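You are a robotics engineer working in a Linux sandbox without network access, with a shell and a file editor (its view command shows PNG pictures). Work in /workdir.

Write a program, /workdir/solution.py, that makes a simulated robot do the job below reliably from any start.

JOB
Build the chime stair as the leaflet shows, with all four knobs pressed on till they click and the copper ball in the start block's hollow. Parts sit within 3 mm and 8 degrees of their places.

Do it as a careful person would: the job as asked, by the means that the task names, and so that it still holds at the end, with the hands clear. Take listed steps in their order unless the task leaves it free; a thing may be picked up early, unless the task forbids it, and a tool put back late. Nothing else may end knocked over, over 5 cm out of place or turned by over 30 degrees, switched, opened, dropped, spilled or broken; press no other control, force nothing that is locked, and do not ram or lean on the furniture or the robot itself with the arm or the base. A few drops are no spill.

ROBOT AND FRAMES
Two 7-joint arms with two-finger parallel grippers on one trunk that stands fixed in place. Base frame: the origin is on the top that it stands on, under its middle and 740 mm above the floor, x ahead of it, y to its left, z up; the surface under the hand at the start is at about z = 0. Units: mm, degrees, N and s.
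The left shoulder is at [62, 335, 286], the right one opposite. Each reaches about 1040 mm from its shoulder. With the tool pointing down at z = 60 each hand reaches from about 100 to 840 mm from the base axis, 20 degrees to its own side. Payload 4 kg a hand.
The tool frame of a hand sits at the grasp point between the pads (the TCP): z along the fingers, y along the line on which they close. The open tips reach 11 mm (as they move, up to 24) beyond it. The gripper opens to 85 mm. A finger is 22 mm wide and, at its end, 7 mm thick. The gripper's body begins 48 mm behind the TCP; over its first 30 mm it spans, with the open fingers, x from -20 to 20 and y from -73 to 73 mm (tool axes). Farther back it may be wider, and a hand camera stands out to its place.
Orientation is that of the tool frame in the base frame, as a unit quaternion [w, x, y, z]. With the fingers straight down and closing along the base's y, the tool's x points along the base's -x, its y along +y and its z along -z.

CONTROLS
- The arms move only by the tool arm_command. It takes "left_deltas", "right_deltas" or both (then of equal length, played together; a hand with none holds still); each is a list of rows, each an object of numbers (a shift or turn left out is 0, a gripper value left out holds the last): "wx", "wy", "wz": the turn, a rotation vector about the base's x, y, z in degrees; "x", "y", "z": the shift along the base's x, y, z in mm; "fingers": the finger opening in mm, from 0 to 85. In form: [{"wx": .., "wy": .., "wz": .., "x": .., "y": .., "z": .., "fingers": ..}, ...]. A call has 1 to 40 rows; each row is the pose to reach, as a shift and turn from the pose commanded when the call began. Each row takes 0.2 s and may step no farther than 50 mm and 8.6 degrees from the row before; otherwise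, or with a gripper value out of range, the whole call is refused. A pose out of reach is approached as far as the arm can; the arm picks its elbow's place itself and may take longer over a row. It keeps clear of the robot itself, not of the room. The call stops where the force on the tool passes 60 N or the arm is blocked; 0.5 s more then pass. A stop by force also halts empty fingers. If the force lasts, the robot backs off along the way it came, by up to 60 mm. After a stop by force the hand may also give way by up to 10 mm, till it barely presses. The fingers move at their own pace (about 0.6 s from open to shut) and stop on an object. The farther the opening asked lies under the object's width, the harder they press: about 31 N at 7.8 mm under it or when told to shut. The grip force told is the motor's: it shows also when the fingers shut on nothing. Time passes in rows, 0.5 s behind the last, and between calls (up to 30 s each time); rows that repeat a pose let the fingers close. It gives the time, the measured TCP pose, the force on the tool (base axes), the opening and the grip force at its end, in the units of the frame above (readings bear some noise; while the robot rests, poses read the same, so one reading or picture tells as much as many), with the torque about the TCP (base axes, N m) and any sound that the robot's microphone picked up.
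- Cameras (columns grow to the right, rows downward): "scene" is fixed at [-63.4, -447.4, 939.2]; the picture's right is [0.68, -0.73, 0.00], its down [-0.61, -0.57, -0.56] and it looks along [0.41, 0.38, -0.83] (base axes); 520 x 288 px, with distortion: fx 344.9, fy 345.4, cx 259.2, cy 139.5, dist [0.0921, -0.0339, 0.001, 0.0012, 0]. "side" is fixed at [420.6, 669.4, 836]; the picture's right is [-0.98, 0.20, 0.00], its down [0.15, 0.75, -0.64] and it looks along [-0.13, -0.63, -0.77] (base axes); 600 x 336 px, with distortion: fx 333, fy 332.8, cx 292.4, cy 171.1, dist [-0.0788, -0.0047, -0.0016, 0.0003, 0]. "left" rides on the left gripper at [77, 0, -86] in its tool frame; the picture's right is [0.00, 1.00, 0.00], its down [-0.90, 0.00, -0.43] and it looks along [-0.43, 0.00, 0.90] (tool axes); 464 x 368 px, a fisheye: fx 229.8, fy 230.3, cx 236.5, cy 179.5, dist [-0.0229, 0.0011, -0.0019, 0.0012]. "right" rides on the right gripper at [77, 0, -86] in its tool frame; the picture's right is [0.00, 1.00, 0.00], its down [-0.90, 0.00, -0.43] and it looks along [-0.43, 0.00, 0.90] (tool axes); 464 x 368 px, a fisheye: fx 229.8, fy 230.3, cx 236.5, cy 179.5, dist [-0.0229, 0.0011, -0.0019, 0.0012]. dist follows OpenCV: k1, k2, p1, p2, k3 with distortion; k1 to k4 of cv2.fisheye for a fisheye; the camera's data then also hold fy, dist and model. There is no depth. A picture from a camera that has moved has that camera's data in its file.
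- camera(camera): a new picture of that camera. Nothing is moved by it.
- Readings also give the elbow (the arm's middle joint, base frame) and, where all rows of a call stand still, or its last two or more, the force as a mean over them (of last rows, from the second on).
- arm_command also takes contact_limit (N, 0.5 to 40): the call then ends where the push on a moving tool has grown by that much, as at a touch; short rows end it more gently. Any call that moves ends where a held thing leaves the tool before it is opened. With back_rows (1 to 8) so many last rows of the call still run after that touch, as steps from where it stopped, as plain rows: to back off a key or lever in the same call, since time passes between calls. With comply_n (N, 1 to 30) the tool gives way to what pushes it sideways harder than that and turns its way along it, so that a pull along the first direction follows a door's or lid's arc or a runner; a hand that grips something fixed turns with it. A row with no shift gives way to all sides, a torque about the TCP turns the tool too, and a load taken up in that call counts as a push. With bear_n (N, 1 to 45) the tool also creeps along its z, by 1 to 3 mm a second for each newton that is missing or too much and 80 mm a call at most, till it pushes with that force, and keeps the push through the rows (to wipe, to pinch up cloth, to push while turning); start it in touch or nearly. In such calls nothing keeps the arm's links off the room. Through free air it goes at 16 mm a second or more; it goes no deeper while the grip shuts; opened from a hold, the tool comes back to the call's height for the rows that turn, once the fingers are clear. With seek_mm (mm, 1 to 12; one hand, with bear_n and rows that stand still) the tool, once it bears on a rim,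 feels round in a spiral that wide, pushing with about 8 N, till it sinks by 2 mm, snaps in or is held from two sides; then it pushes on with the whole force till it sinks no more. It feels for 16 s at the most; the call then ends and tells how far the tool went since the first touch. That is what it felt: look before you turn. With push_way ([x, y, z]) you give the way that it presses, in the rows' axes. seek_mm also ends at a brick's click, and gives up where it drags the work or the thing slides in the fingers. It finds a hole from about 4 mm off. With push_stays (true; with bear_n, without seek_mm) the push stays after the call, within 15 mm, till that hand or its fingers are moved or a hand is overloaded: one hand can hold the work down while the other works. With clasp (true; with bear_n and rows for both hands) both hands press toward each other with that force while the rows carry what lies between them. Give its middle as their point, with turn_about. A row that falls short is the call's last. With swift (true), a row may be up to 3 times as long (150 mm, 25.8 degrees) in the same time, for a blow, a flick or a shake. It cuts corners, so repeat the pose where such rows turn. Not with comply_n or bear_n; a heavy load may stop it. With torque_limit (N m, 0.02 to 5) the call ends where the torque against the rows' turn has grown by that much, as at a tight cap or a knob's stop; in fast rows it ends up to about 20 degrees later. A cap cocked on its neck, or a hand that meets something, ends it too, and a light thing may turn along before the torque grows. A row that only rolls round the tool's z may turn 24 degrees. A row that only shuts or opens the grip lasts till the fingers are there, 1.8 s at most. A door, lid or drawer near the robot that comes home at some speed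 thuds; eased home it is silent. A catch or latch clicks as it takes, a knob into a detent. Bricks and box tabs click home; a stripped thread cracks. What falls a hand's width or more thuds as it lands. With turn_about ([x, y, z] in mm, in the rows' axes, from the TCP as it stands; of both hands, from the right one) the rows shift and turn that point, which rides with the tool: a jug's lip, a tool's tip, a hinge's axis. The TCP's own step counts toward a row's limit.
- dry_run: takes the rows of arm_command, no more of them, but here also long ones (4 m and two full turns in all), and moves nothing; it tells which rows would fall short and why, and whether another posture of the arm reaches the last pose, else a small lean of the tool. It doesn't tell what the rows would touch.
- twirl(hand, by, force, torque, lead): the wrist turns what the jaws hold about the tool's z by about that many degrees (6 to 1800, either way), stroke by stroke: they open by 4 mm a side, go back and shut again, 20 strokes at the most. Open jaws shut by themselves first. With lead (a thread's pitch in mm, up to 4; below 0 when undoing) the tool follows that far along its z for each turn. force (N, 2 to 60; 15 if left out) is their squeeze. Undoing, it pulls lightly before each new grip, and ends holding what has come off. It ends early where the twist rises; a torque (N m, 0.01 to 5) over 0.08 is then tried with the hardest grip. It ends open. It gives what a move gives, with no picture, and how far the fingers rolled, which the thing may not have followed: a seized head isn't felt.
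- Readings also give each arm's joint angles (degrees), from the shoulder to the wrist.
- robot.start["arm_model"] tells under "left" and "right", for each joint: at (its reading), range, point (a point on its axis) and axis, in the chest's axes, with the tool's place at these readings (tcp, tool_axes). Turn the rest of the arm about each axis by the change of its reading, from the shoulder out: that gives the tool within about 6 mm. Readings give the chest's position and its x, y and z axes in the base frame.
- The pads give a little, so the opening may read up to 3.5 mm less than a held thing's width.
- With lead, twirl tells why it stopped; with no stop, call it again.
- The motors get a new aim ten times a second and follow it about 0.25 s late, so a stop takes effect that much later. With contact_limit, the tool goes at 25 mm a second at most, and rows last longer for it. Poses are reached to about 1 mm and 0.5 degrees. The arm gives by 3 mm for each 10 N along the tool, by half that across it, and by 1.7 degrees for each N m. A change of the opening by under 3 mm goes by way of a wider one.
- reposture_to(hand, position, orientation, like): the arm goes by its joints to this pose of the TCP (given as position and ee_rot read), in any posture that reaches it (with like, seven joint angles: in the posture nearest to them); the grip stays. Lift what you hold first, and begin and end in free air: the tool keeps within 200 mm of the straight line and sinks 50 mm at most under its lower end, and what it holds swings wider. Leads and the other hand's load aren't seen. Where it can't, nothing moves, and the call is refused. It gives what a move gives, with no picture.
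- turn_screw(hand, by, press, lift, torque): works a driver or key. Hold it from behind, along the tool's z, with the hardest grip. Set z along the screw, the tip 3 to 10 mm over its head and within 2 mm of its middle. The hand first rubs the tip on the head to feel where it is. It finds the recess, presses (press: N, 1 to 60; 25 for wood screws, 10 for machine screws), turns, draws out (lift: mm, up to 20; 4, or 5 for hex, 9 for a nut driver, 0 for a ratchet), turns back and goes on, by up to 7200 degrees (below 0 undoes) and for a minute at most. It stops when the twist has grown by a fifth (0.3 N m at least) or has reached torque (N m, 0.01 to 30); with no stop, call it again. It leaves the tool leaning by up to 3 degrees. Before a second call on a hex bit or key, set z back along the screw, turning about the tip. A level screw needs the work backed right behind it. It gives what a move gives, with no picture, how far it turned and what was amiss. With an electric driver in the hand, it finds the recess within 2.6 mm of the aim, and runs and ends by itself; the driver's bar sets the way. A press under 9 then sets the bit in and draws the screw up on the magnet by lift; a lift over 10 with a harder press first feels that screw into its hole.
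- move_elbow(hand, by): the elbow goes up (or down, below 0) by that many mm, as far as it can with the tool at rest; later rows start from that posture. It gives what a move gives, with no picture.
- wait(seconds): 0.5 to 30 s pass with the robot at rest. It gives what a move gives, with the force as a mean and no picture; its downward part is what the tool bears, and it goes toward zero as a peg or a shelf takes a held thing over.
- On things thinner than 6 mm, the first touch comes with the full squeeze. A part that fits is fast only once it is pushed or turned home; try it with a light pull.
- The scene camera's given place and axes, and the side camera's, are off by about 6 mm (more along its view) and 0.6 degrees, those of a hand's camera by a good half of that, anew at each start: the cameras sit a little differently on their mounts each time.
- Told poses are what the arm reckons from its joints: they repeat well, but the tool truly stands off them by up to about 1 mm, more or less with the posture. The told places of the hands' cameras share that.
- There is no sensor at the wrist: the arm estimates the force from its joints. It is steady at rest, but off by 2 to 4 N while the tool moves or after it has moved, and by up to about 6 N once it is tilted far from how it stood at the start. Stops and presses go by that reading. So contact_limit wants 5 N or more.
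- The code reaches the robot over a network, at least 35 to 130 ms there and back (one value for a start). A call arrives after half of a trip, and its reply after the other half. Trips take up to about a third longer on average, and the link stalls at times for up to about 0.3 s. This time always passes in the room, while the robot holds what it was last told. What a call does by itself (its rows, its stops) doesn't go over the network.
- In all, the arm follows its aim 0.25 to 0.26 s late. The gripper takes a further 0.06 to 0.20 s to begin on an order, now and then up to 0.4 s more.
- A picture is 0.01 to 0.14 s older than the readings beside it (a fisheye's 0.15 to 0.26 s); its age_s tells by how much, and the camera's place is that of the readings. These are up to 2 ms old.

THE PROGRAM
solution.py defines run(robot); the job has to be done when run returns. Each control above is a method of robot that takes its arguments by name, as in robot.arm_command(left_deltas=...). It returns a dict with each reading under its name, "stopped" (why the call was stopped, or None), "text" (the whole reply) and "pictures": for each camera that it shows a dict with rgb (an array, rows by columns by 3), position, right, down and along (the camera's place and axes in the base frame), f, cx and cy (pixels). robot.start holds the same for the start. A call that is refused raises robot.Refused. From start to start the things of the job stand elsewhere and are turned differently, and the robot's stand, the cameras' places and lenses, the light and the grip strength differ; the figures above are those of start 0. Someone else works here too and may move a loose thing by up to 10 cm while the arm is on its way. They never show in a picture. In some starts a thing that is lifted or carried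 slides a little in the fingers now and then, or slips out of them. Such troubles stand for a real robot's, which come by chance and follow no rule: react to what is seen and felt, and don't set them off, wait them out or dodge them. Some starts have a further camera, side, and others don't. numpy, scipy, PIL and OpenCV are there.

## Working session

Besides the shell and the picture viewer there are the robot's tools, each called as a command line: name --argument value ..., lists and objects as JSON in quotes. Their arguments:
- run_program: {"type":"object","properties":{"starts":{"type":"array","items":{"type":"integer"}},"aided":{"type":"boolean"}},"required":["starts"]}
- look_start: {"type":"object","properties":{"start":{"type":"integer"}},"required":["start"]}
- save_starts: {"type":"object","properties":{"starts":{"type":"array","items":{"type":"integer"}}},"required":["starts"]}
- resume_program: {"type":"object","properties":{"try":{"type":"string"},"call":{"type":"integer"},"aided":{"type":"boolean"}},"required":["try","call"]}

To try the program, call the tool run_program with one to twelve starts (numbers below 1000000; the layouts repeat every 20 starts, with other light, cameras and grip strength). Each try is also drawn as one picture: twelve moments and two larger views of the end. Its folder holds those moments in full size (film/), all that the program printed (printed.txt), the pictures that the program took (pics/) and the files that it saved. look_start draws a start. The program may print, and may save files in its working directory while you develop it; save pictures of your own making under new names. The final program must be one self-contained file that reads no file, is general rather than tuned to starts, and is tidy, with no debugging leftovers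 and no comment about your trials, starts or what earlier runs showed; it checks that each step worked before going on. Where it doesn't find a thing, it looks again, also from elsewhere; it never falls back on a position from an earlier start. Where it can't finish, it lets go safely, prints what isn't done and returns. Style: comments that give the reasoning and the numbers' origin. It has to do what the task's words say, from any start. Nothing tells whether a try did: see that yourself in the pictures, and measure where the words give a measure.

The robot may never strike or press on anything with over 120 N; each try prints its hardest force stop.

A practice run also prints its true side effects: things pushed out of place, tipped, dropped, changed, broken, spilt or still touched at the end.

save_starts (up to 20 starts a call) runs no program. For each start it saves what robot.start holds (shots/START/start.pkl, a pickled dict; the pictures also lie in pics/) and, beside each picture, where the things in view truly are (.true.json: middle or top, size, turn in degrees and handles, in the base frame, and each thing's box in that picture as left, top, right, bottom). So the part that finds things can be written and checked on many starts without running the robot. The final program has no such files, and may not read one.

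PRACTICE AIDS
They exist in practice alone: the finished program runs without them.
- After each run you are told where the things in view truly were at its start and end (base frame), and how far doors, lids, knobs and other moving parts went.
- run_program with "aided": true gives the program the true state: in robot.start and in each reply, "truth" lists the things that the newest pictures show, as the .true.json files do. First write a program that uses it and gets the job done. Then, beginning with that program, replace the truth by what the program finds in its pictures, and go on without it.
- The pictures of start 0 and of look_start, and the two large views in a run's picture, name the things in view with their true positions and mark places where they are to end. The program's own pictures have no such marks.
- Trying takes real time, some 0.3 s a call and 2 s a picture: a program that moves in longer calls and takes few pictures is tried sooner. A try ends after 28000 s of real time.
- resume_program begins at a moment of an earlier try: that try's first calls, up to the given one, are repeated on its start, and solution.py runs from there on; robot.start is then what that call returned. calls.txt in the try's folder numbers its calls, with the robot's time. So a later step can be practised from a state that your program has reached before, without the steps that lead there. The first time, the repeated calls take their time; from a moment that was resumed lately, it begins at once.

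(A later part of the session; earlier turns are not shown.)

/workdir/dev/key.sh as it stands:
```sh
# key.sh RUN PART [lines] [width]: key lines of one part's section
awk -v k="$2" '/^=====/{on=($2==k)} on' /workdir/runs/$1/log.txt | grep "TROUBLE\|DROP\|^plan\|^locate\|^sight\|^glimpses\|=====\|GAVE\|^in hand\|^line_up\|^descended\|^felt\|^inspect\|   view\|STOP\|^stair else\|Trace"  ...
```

```bash
cd /workdir; for a in "72 15" "67 13"; do set -- $a; echo "== $a"; bash dev/key.sh 015_start$1 $2 200 150 | sed -n '/DROP/,$p' | grep -v "^TROUBLE.*purpose" | head -22; done; grep -n "DROP\|TROUBLE" runs/015_start72/log.txt | sed -n '8,14p' | cut -c1-100; echo; bash dev/key.sh 015_start67 7 60 170
```

```text
== 72 15
== 67 13
DROP 13 [456.26 -70.08 140.72 0.11 -0.21 162.24]
v96 glimpses [((0.62), ([463., -83., 86.])), ((0.55), ([469., -84., 90.])), ((0.51), ([459., -73., 49.])), ((0.48), ([460., -73., 50.])), ((0.43), ([4
v97 locate knob 0.67 [456.1 -69.78 27.79] 1 ANY
plan knob right 24.9 [-11.45 -13.88 27.72 -62.74 133.06 19.78] (7.5, 4, -35) [347.47 -137.53 0. -0. 0. 30.]
v98 locate knob 0.9 [455.94 -69.98 27.89] 1 STD
sight knob 1.0 [-0.15 0.03 0.03 -0. -0.01 0.] [455.89 -69.93 21.4 0.65 0.15 49.51]
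v99 locate knob 0.8 [455.78 -69.91 27.88] 5 ANY
sight knob 1.0 [-0.38 -0.26 -0.16 -4.48 4.24 -0.17] [455.84 -70.38 21.23 -5.37 2.18 49.33]
TROUBLE knob the fingers have no room
plan knob right 35.5 [-11.04 -13.53 26.46 -58.9 124.13 24.4] (7.5, 0, -45) [347.47 -137.53 0. -0. 0. 30.]
v100 locate knob 0.85 [455.6 -68.86 26.97] 1 ANY
sight knob 1.0 [2.37 2.46 -1.67 4.7 -6.68 -0.27] [455.52 -67.16 19.24 1.91 -2.07 49.14]
TROUBLE knob it lies otherwise than it seemed
TROUBLE knob no way to take it was found
v101 locate knob 0.64 [455.44 -68.22 26.23] 4 ANY
sight knob 1.0 [-0.37 -0.45 0.51 0.71 -1.34 -0.01] [455.61 -67.76 19.72 3.15 -3.02 49.12]
TROUBLE knob no way to take it was found
v102 locate knob 0.57 [455.34 -69.28 26.43] 4 STD
sight knob 1.0 [-0.87 -0.69 0.54 -0.03 -0. 0.] [455.55 -68.9 20.17 3.12 -3.03 49.12]
TROUBLE knob no way to take it was found
v103 locate knob 0.68 [456.45 -69.64 31.48] 8 ANY
sight knob 1.0 [-0.67 -1.66 6.24 -3.77 13.48 -0.45] [456.22 -70.92 26.3 -6.18 8. 48.63]
889:TROUBLE red bar dropped on purpose
1294:TROUBLE fence it slipped out of the fingers
1422:TROUBLE fence it slipped out of the fingers
1647:TROUBLE knob the fingers have no room
1737:DROP 14 [ 311.81 -106.51   20.4    -0.72   -0.47  151.99]
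1740:TROUBLE knob dropped on purpose
1930:TROUBLE knob it is not where it was

===== 7 red bar call 317 t 578.2
plan red bar left 4.0 [-0. 4.44 19.08 119.27 119.27 -15.7] (90, -15, 7) None
v54 sight red bar 0.88 [-0.25 0.17 -0.81 0.09 0. -0.02] [304.31 225.46 14.47 -0. 0.01 -90.17]
v55 sight red bar 0.9 [0.29 0.16 -0.55 -0.06 0. 0.] [304.47 225.17 13.93 -0.05 0.05 -90.16]
DROP 7 [316.57 212.68 40.53 -0.62 -0.47 -96.15]
TROUBLE red bar dropped on purpose
v56 glimpses [((0.91), ([318., 211., 18.])), ((0.91), ([318., 211., 17.])), ((0.91), ([318., 211., 17.])), ((0.72), ([317., 211., 17.])), ((0.7), ([316., 217., 41.]))]
v57 locate red bar 0.98 [318.28 210.24 16.06] 0 STD
plan red bar left 8.5 [-0. 0. 25.25 127.28 127.28 0.] (90, 0, -1.2) None
v58 locate red bar 0.95 [318.44 210.55 16.79] 0 STD
sight red bar 1.0 [-0.21 0.2 0.4 -0.01 0. -0.01] [318.45 210.56 14.41 0.02 0. -97.56]
v59 locate red bar 0.9 [318.7 210.7 16.16] 0 STD
sight red bar 1.0 [-0.17 0.28 -0.51 -0.05 -0.03 -0.04] [318.75 210.69 13.9 -0.04 0.02 -97.6]
v60 line_up 0.73 load [0.38 0.05 -0.15 0. -0.02 0.14] off [0.02 -0.41 29.76 0.11 0.12 0.36]
v61 line_up 0.95 load [0.26 0.01 -0.3 0. -0.05 0.07] off [0.13 0.39 15.71 0.06 0.08 -0.24]
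descended [0.07 0.16 0.11 0.14 0.16 -0.16]
felt [0.33 0.19 -0.71] [1.1 0.5 4.]
v62 inspect red bar 0.88 [0.29 0.14 0.11 -0.02 0. -0.36]
```

```bash
cd /workdir; ls; wc -l src/*.py
```

```text
dev
pics
runs
shots
solution.py
src
start0
tools_show.py
   105 src/a_frames.py
   444 src/b_shapes.py
   259 src/c_vision.py
   186 src/d_arm.py
   265 src/e_parts.py
   233 src/f_scene.py
   293 src/g_move.py
   213 src/h_plan.py
   306 src/i_job.py
    62 src/y_dev.py
  2366 total
```

```bash
cd /workdir; cat src/a_frames.py src/b_shapes.py
```

```text
"""Build the chime stair with two arms and their hand cameras.

Every part is an edge model. It is found by sweeping that model over the pictures and
measured by fitting it to their edges. Just above its seat, the held part and the work are
measured in one picture, so that the errors of arm and camera cancel; force does the rest.

Lengths are in mm, angles in degrees, forces in N. Poses are 4 x 4 matrices. The parts'
sizes were measured by fitting these same models to close pictures from many sides.
"""
import collections
import contextlib
import functools
import itertools
import math
import re

import cv2
import numpy as np
from numpy.linalg import inv, norm
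from scipy.spatial.transform import Rotation


# ---------------------------------------------------------------- poses

X, Y, Z = np.eye(3)


def placed(position, rotation):
    T = np.eye(4)
    T[:3, :3], T[:3, 3] = rotation.as_matrix(), position
    return T


def pose(x=0.0, y=0.0, z=0.0, wx=0.0, wy=0.0, wz=0.0):
    """The pose with this shift and this rotation vector."""
    return placed((x, y, z), Rotation.from_rotvec([wx, wy, wz], degrees=True))


def numbers(T):
    """The inverse of pose()."""
    return np.r_[T[:3, 3], Rotation.from_matrix(T[:3, :3]).as_rotvec(degrees=True)]


def apply(T, points):
    return np.asarray(points, float) @ T[:3, :3].T + T[:3, 3]


def raised(T, height):
    return pose(z=height) @ T


def bearing(vector):
    """The direction of a vector, seen from above."""
    return math.degrees(math.atan2(vector[1], vector[0]))


def heading(T):
    return bearing(T[:3, 0])


def levelled(T, z):
    return pose(T[0, 3], T[1, 3], z, wz=heading(T))


def apart(A, B):
    """The level distance between two poses."""
    return norm(A[:2, 3] - B[:2, 3])


def turned(A, B):
    """The angle between two poses."""
    return norm(numbers(inv(A) @ B)[3:])


def tilt(T):
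    return math.degrees(math.acos(np.clip(T[2, 2], -1, 1)))


def stood(up):
    """The shortest turn that makes the direction `up` point upward."""
    axis = unit(np.cross(up, Z) + 1e-6 * Y)
    return pose(0, 0, 0, *axis * math.degrees(math.acos(np.clip(unit(up)[2], -1, 1))))


def turns_about(point, *vectors):
    """No turn, and the turns by these rotation vectors about a point."""
    return [pose(*point, *vector) @ pose(*-np.array(point)) for vector in [(0, 0, 0), *vectors]]


def by_first(entry):
    return entry[0]


def wrap(angle):
    return (angle + 180) % 360 - 180


def unit(v):
    return v / (norm(v, axis=-1, keepdims=True) + 1e-12)


def spoke(angle):
    return np.array([math.cos(math.radians(angle)), math.sin(math.radians(angle)), 0.0])


# ---------------------------------------------------------------- shapes

# An edge lies between a face and its neighbour. An OUTLINE shows while just one of the two is
# turned to the camera, a CREASE while both are, and a RIM whenever the face is. The light comes
# from above, so the last two need one face that is turned more upward than the other.
OUTLINE, RIM, CREASE = -1, 0, 1

# Tints: the mix of red, green and blue in which a face stands out from what is beside it.
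LIGHT = (0.33, 0.33, 0.33)
DARK = (-0.33, -0.33, -0.33)
PLANK = (1.0, 0.0, -0.3)
WOOD = (0.8, 0.0, -0.8)
GREEN = (-0.5, 1.0, -0.5)
COPPER = (1.0, -0.2, -0.8)


class Shape:
    """Points on a thing's edges, for the cameras, and boxes that fill it, for hiding and
    for collisions. The origin is under its middle. It looks the same after `period` degrees."""

    def __init__(self, period=360, convex=False, long=None):
        self.period = period
        self.long = long                    # its long axis, if it is longer than the fingers open
        self.convex = convex                # if so, it can't hide an edge that faces the camera
        self.edges = np.zeros((0, 13))      # point, face's normal, neighbour's normal, tint, kind
        self.solids = []                    # (pose, half sizes)
        self.hue = None                     # in degrees, where only its colour tells it from others

    def dot(self, point, face, neighbour, tint, kind):
        self.edges = np.vstack([self.edges, np.r_[point, face, neighbour, tint, kind]])

    def line(self, a, b, face, neighbour, tint, kind, spacing=3.0):
        a, b = np.asarray(a, float), np.asarray(b, float)
        count = max(1, round(norm(b - a) / spacing) - 1)
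        for k in range(1, count + 1):
            self.dot(a + (b - a) * k / (count + 1), face, neighbour, tint, kind)

    def rectangle(self, T, a, b, tint, kind, hollow=False, inset=0.0, spacing=3.0):
        """The edge of a face 2a by 2b in the xy plane of T, or of a hollow in that plane."""
        for out, along, far, half in ((X, Y, a, b), (Y, X, b, a)):
            for s in (-1, 1):
                ends = apply(T, [s * far * out + e * (half - inset) * along for e in (-1, 1)])
                outward = T[:3, :3] @ out * (-s if hollow else s)
                self.line(*ends, T[:3, 2], outward, tint, kind, spacing)

    def ring(self, centre, radius, tint, kind, hollow=False, count=16):
        for out in map(spoke, np.arange(count) * 360 / count):
            self.dot(centre + radius * out, Z, -out if hollow else out, tint, kind)

    def solid(self, xs, ys, zs, T=np.eye(4)):
        spans = np.array([xs, ys, zs], float)
        self.solids.append((T @ pose(*spans.mean(1)), np.ptp(spans, axis=1) / 2))

    def brick(self, a, b, height, tint, kinds):
        """The edges of a box 2a by 2b that stands on the origin."""
        for kind in kinds:
            self.rectangle(pose(z=height), a, b, tint, kind)
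            self.rectangle(pose(wx=180), a, b, tint, kind)
            for u, v in itertools.product((-X, X), (-Y, Y)):
                self.line(a * u + b * v, a * u + b * v + height * Z, u, v, tint, kind)

    def wall(self, x, y, radius, bottom, top, tint, spacing=2.5):
        """The outline of an upright cylinder, as that of a prism of 24 sides."""
        for angle in range(0, 360, 15):
            low, high = (np.array([x, y, z]) + radius * spoke(angle) for z in (bottom, top))
            self.line(low, high, spoke(angle + 7.5), spoke(angle - 7.5), tint, OUTLINE, spacing)

    def drum(self, x, y, radius, bottom, top, tint=None):
        """An upright cylinder. Its solid is a prism of 4 or 8 sides; with a tint, it has edges."""
        if radius < 4:
            self.solid((x - radius, x + radius), (y - radius, y + radius), (bottom, top))
        else:
            a, b = radius * 0.92, radius * 0.38
            for angle in (0, 45, 90, 135):
                self.solid((-a, a), (-b, b), (bottom, top), pose(x, y, wz=angle))
        if tint is not None:
            self.wall(x, y, radius, bottom, top, tint)
            self.ring((x, y, top), radius, tint, OUTLINE, count=24)
            for out in map(spoke, range(0, 360, 15)):
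                self.dot((x, y, bottom) + radius * out, out, -Z, tint, OUTLINE)

    def add(self, other, T):
        """Make another shape, at T, a piece of this one."""
        edges = other.edges.copy()
        edges[:, :3] = apply(T, edges[:, :3])
        for k in (3, 6):
            edges[:, k:k + 3] = edges[:, k:k + 3] @ T[:3, :3].T
        self.edges = np.vstack([self.edges, edges])
        self.solids += [(T @ S, half) for S, half in other.solids]

    def turned_to(self, sight, up):
        """The edges that the light brings out. The face that comes first is, for an outline, the
        one turned more towards `sight`, and for a crease the one turned more upward."""
        edges = self.edges.copy()
        kind, fold = edges[:, 12], edges[:, 3:6] - edges[:, 6:9]
        swap = (kind == OUTLINE) & ((sight * fold).sum(1) < 0) | (kind == CREASE) & (fold @ up < 0)
        edges[swap, 3:9] = np.roll(edges[swap, 3:9], 3, axis=1)
        return edges[(kind == OUTLINE) | (edges[:, 3:6] @ up > 0.3)]

    def facing(self, eye, up):
        """The edge points that show from `eye`, if nothing is in the way."""
        edges = self.turned_to(eye - self.edges[:, :3], up)
        face, neighbour = (((eye - edges[:, :3]) * edges[:, k:k + 3]).sum(1) for k in (3, 6))
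        return edges[(face > 0) & (neighbour * edges[:, 12] >= 0)]

    def lying(self, up):
        """The pose in which it lies on the origin with its direction `up` upward."""
        T = stood(up)
        x, y, _ = apply(T, self.middle)
        return pose(-x, -y, -apply(T, self.edges[:, :3])[:, 2].min()) @ T

    def middle(self):
        return (self.skin.min(0) + self.skin.max(0)) / 2

    def skin(self):
        """Points all over the solids, close together on the small ones."""
        points = []
        for T, half in self.solids:
            spacing = np.clip(half.min(), 4, 12)
            axes = [np.linspace(-h, h, 2 + int(2 * h / spacing)) for h in half]
            grid = np.stack(np.meshgrid(*axes), -1).reshape(-1, 3)
            points.append(apply(T, grid[(np.abs(grid) > half - 1e-6).any(1)]))
        return np.vstack(points)


class Sphere(Shape):
    def __init__(self, radius, tint):
        super().__init__(period=0, convex=True)
        self.radius = radius
        self.ring((0, 0, radius), radius, tint, RIM, count=24)
        self.drum(0, 0, radius, 0, 2 * radius)

    def facing(self, eye, up):
        """A ball's outline is the ring that lies across the line of sight. Its outermost
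        0.45 mm mirror the surroundings and so lose their colour."""
        sight = unit(eye - self.radius * Z)
        across = unit(np.cross(sight, [0.6, 0.8, 0.0]))
        edges = self.edges.copy()
        edges[:, 6:9] = self.edges[:, 6:8] @ np.array([across, np.cross(sight, across)])
        edges[:, 3:6] = sight
        edges[:, :3] = self.radius * Z + (self.radius - 0.45) * edges[:, 6:9]
        return edges


BASE_TOP = 22.0
SEAT = 16.0             # height of the floors of grooves and pockets
TRAY_FLOOR, TRAY_RIM, RAILS = 4.0, 10.5, 13.0
CLIPS = 88.5            # the stringers wait 27 to either side of this line on their tray
STEP = 27.0             # length of a stringer's step; each is 8 lower than the last
WASHER = 2.0            # a bar rests on washers this high
GROOVES = [pose(0, s * 35.3, SEAT, wz=-s * 4.88) for s in (-1, 1)]
BAR_LENGTHS = (150.0, 141.6, 133.6, 122.5, 115.7, 106.1)
BAR_COLOURS = {         # hue and tint
    'red': (2, (1.0, -0.5, -0.5)), 'orange': (27, (0.8, 0.0, -0.8)),
    'yellow': (53, (0.5, 0.5, -1.0)), 'green': (136, (-0.8, 0.8, 0.0)),
    'blue': (220, (-0.8, 0.0, 0.8)), 'purple': (272, (0.2, -0.9, 0.7))}
EYES = (np.array([-98.0, 0, 57]), np.array([98.0, 0, 0]))       # undersides of a fence's eyes
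EYE_HEIGHT = 14.0
EYE_FACES = [pose(*eye + EYE_HEIGHT * Z) for eye in EYES] + [pose(*eye, wy=180) for eye in EYES]
RAIL = pose(z=35.6, wy=16.2)        # the middle of a fence's rail, with x along it
POST = 21.8             # a post stands this high over its collar
HOLLOW = 3.0            # depth of the ball's hollow


def step_top(k):
    return 64.0 - 8 * k


def base_shape():
    """x runs from START to END; the grooves draw together towards END."""
    shape = Shape()
    top = pose(z=BASE_TOP)
    shape.rectangle(top, 134.5, 74.5, PLANK, RIM, inset=6, spacing=5)
    for groove in GROOVES:
        shape.rectangle(raised(groove, BASE_TOP - SEAT), 81.5, 6.35, PLANK, RIM, hollow=True)
    shape.rectangle(top @ pose(-106), 22.4, 25.45, PLANK, RIM, hollow=True)
    shape.rectangle(top @ pose(106), 21.4, 25.45, PLANK, RIM, hollow=True)
    shape.solid((-135, 135), (-75, 75), (0, BASE_TOP))
    return shape


def stringer_shape():
    """x runs from the high end to the low one."""
    shape = Shape(long=X)
    for k in range(6):
        top, a, b = step_top(k), (k - 3) * STEP, (k - 2) * STEP
        pin = (k - 2.5) * 27.1
        shape.solid((a, b), (-6, 6), (0, top))
        shape.drum(pin, 0, 1.7, top, top + 12)
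        shape.ring((pin, 0, top + WASHER), 5.0, DARK, OUTLINE, count=12)
        shape.ring((pin, 0, top), 5.0, DARK, CREASE, count=12)
        for side in (-Y, Y):
            shape.line((a, 0, top) + 6 * side, (b, 0, top) + 6 * side, Z, side, WOOD, OUTLINE)
            shape.line((a, 0, top) + 6 * side, (b, 0, top) + 6 * side, Z, side, PLANK, CREASE)
            shape.line((a, 0, 0) + 6 * side, (b, 0, 0) + 6 * side, side, -Z, WOOD, OUTLINE, 7)
        shape.line((b, -6, top), (b, 6, top), Z, X, PLANK, CREASE, 2)
    for end, top in ((-X, step_top(0)), (X, step_top(5))):
        foot = 81 * end
        shape.line(foot - 6 * Y, foot + 6 * Y, end, -Z, WOOD, OUTLINE, 2)
        shape.line(foot + (0, -6, top), foot + (0, 6, top), Z, end, WOOD, OUTLINE, 2)
        for side in (-Y, Y):
            shape.line(foot + 6 * side, foot + 6 * side + top * Z, end, side, WOOD, OUTLINE)
    shape.line((-81, -6, step_top(0)), (-81, 6, step_top(0)), Z, -X, PLANK, CREASE, 2)
    return shape


def bar_shape(k, hue, tint):
    """The bar for step k; it is long along y, and its holes match the pins on that step."""
    shape = Shape(period=180, long=Y)
    shape.hue, half = hue, BAR_LENGTHS[k] / 2
    shape.brick(11, half, 5, tint, [OUTLINE])
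    shape.solid((-11, 11), (-half, half), (0, 5))
    holes = Shape()
    for s in (-1, 1):
        holes.ring((0, s * (35.35 - (k - 2.5) * 2.305), 0), 2.55, DARK, RIM, count=12)
    for face in (pose(z=5), pose(wy=180)):
        shape.add(holes, face)
    return shape


def add_posts(shape, x, foot, collar):
    """Two posts, each with a collar on which a fence's eye rests."""
    for y in (-16, 16):
        shape.drum(x, y, 7, foot, collar)
        shape.ring((x, y, collar), 7, LIGHT, RIM)
        shape.drum(x, y, 3, collar, collar + POST - 1)
        shape.wall(x, y, 3, collar, collar + POST - 1, LIGHT)
        shape.ring((x, y, collar + POST - 0.5), 2.8, LIGHT, OUTLINE, count=12)


def block_shape():
    shape = Shape()
    shape.brick(22, 25, 78, LIGHT, [OUTLINE, CREASE])
    shape.solid((-22, 22), (-25, 25), (0, 78))
    shape.ring((-12, 0, 78), 6.6, LIGHT, RIM, hollow=True)
    add_posts(shape, 8, 78, 84.7)
    return shape


def box_shape():
    shape = Shape()
    shape.brick(21, 25, 25, LIGHT, [OUTLINE, CREASE])
    shape.rectangle(pose(z=25), 18, 22, LIGHT, RIM, hollow=True)
    for s in (-1, 1):
        shape.solid((s * 18, s * 21), (-25, 25), (0, 25))
        shape.solid((-21, 21), (s * 22, s * 25), (0, 25))
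    shape.solid((-21, 21), (-25, 25), (0, 3))
    add_posts(shape, -8, 3, 27.7)
    return shape


def fence_shape():
    """Two eyes and, between them, a round rail."""
    shape, hole, rail = Shape(long=X), Shape(), Shape()
    hole.ring((0, 0, 0), 3.4, GREEN, RIM, hollow=True, count=12)
    for x, y, z in EYES:
        shape.drum(x, y, 7, z, z + EYE_HEIGHT, GREEN)
    for face in EYE_FACES:
        shape.add(hole, face)
    rail.wall(0, 0, 4.25, -92, 92, GREEN, spacing=4)
    rail.solid((-3.9, 3.9), (-4, 4), (-95, 95))
    shape.add(rail, RAIL @ pose(wy=90))
    return shape


def fence_stand_shape():
    """The two pegs on which a fence waits; its origin is the fence's."""
    shape = Shape()
    for x, y, z in EYES:
        shape.drum(x, y, 7, -6, z - 2)
        shape.drum(x, y, 1.5, z, z + 10)
    return shape


def knob_shape():
    shape = Shape(period=0, convex=True)
    shape.drum(0, 0, 7.5, 0, 13, DARK)
    return shape


def leaflet_shape():
    """An A3 sheet on a wedge that leans it back by 30 degrees; the origin is its foot."""
    shape = Shape()
    sheet = pose(wy=-60) @ pose(148.5)
    shape.rectangle(sheet, 148.5, 210, LIGHT, RIM, spacing=10)
    shape.edges = shape.edges[shape.edges[:, 2] < 200]
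    shape.solid((-148.5, 148.5), (-210, 210), (-120, 0), sheet)
    shape.solid((90, 200), (-210, 210), (0, 150))
    return shape


def walls_shape():
    """The two walls that meet at the table's far right corner."""
    shape = Shape()
    shape.solid((0, 300), (-300, 1500), (0, 1500))
    shape.solid((-1000, 300), (-300, 0), (0, 1500))
    return shape


def tray_shape():
    """A floor and a thin rim. The edges are those of the dark tray."""
    shape, a, b = Shape(period=180), 143, 148.5
    shape.rectangle(pose(z=TRAY_RIM), a, b, DARK, OUTLINE, inset=6, spacing=8)
    shape.solid((-a, a), (-b, b), (0, TRAY_FLOOR))
    for angle, far, half in ((0, a, b), (90, b, a), (180, a, b), (270, b, a)):
        side = pose(wz=angle)
        foot = apply(side, [(far, 6 - half, 0), (far, half - 6, 0)])
        shape.line(*foot, side[:3, 0], -Z, DARK, OUTLINE, 8)
        shape.solid((far - 3, far), (-half, half), (0, TRAY_RIM), side)
    return shape


def pale_tray_shape():
    """It has two rails for the bars, and two pairs of clips for each stringer."""
    shape = tray_shape()
    for y in (-82, -41):
        shape.solid((-140, 140), (y - 3, y + 3), (0, RAILS))
    for x, y, s in itertools.product((-55, 55), (CLIPS - 27, CLIPS + 27), (-1, 1)):
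        shape.solid((x - 10, x + 10), (y + 6.5 * s, y + 9.5 * s), (0, 12))
    return shape


def mounts_shape():
    """The table, the robot's trunk with its pole, and the columns of the two arms."""
    shape = Shape()
    shape.solid((-200, 1200), (-1200, 1200), (-100, 0))
    shape.drum(0, 0, 54, 0, 140)
    shape.drum(-10, 0, 35, 0, 900)
    for y in (-330, 330):
        shape.drum(60, y, 54, 0, 340)
    return shape


def link_shape(length):
    """A link is 46 in radius; the rest is the room that one arm leaves the other."""
    shape = Shape()
    shape.drum(0, 0, 100, -60, length + 60)
    return shape


def idle_hand_shape():
    """All that a hand and its camera take up, and 35 to spare."""
    shape = Shape()
    shape.drum(0, 0, 135, -365, 25)
    return shape


def tip_reach(gap):
    """How far the finger tips stand beyond the TCP: they swing on links 57 mm long."""
    return math.sqrt(57.15 ** 2 - (gap / 2 - 5.2) ** 2) - 32.8


@functools.lru_cache(maxsize=None)
def hand_shape(gap):
    """Gripper, camera and wrist, in the tool's frame; the last two with 5 mm to spare."""
    shape = Shape()
    tip, pad = tip_reach(gap), gap / 2
    for s in (-1, 1):
        shape.solid((-11, 11), (s * pad, s * (pad + 7)), (tip - 6, tip))
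        shape.solid((-11, 11), (s * pad, s * (pad + 13.5)), (tip - 40, tip - 6))
        shape.solid((-16, 16), (s * (pad + 3), s * (pad + 27)), (tip - 62, tip - 36))
        shape.solid((-20, 20), (s * (pad / 2 + 4), s * (pad / 2 + 50)), (-60, tip - 58))
    shape.solid((-20, 20), (-73, 73), (-85, -55))
    shape.solid((-61, 103), (-27, 27), (-127, -79))
    shape.solid((-53, 85), (-53, 53), (-177, -133))
    shape.drum(0, 0, 46, -133, -80)
    shape.drum(0, 0, 51, -365, -133)
    return shape


class Solids:
    """The solids of several (shape, pose) pairs, ready for tests with many points."""

    def __init__(self, placed):
        solids = [(T @ S, half) for shape, T in placed for S, half in shape.solids]
        self.centre = np.array([T[:3, 3] for T, _ in solids]).reshape(-1, 3)
        self.axes = np.array([T[:3, :3] for T, _ in solids]).reshape(-1, 3, 3)
        self.half = np.array([half for _, half in solids]).reshape(-1, 3)

    def near(self, low, high):
        """Those that may reach into the box between two corners."""
        extent = np.einsum('kij,kj->ki', np.abs(self.axes), self.half)
        some = ((self.centre + extent > low) & (self.centre - extent < high)).all(1)
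        return self.centre[some, None], self.axes[some], self.half[some, None]

    def clearance(self, points, enough):
        """The least distance from the points to a solid (below 0: inside), up to `enough`."""
        least = enough
        for centre, axes, half in zip(*self.near(points.min(0) - enough, points.max(0) + enough)):
            out = np.abs((points - centre) @ axes) - half
            worst = out.max(1)
            close = worst < least
            if close.any():
                outside = norm(np.maximum(out[close], 0), axis=1)
                least = min(least, (outside + np.minimum(worst[close], 0)).min())
        return least

    def hide(self, points, eye, margin):
        """Which points are hidden from `eye` by a solid that is grown by `margin`."""
        ends = np.vstack([points, eye])
        centre, axes, half = self.near(ends.min(0) - 2, ends.max(0) + 2)
        start = (points - centre) @ axes
        way = (eye - centre) @ axes - start + 1e-9
        a, b = (-half - margin - start) / way, (half + margin - start) / way
        enter, leave = np.minimum(a, b).max(2), np.maximum(a, b).min(2)
        return ((enter < leave) & (leave > 0) & (enter < 1)).any(0)

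    def screen(self, shape, T, eye):
        """Whether they stand in front of a good part of a shape."""
        return self.hide(apply(T, shape.skin) + Z, eye, 0.5).mean() > 0.25


class Relief:
    """A map of how high the things stand, each grown by `margin` to all sides. It leaves out
    those that are too tall to pass over."""

    CELL, FIRST = 4.0, np.array([-400.0, -1100.0])

    def __init__(self, placed, margin):
        self.heights = np.zeros((350, 550), np.float32)
        solids = Solids(placed)
        for centre, axes, half in zip(solids.centre, solids.axes, solids.half + self.CELL / 2):
            extent = np.abs(axes) @ half
            if self.CELL < centre[2] + extent[2] < 300:
                (i0, i1), (j0, j1) = self.cells(np.array([centre - extent, centre + extent]))
                cells = np.dstack(np.mgrid[i0:i1 + 1, j0:j1 + 1]) * self.CELL + self.FIRST
                start = cells @ axes[:2] - centre @ axes        # upright lines through the cells
                a, b = ((s * half - start) / (axes[2] + 1e-9) for s in (-1, 1))
                enter, leave = np.minimum(a, b).max(2), np.maximum(a, b).min(2)
                patch = self.heights[i0:i1 + 1, j0:j1 + 1]
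                patch[:] = np.maximum(patch, (leave - self.CELL / 2) * (enter < leave))
        disc = cv2.getStructuringElement(cv2.MORPH_ELLIPSE, [2 * round(margin / self.CELL) + 1] * 2)
        self.heights = cv2.dilate(self.heights, disc)

    def cells(self, points):
        cells = np.round((points[:, :2] - self.FIRST) / self.CELL).astype(int)
        return tuple(np.clip(cells, 0, np.array(self.heights.shape) - 1).T)

    def under(self, points):
        return self.heights[self.cells(points)]
```

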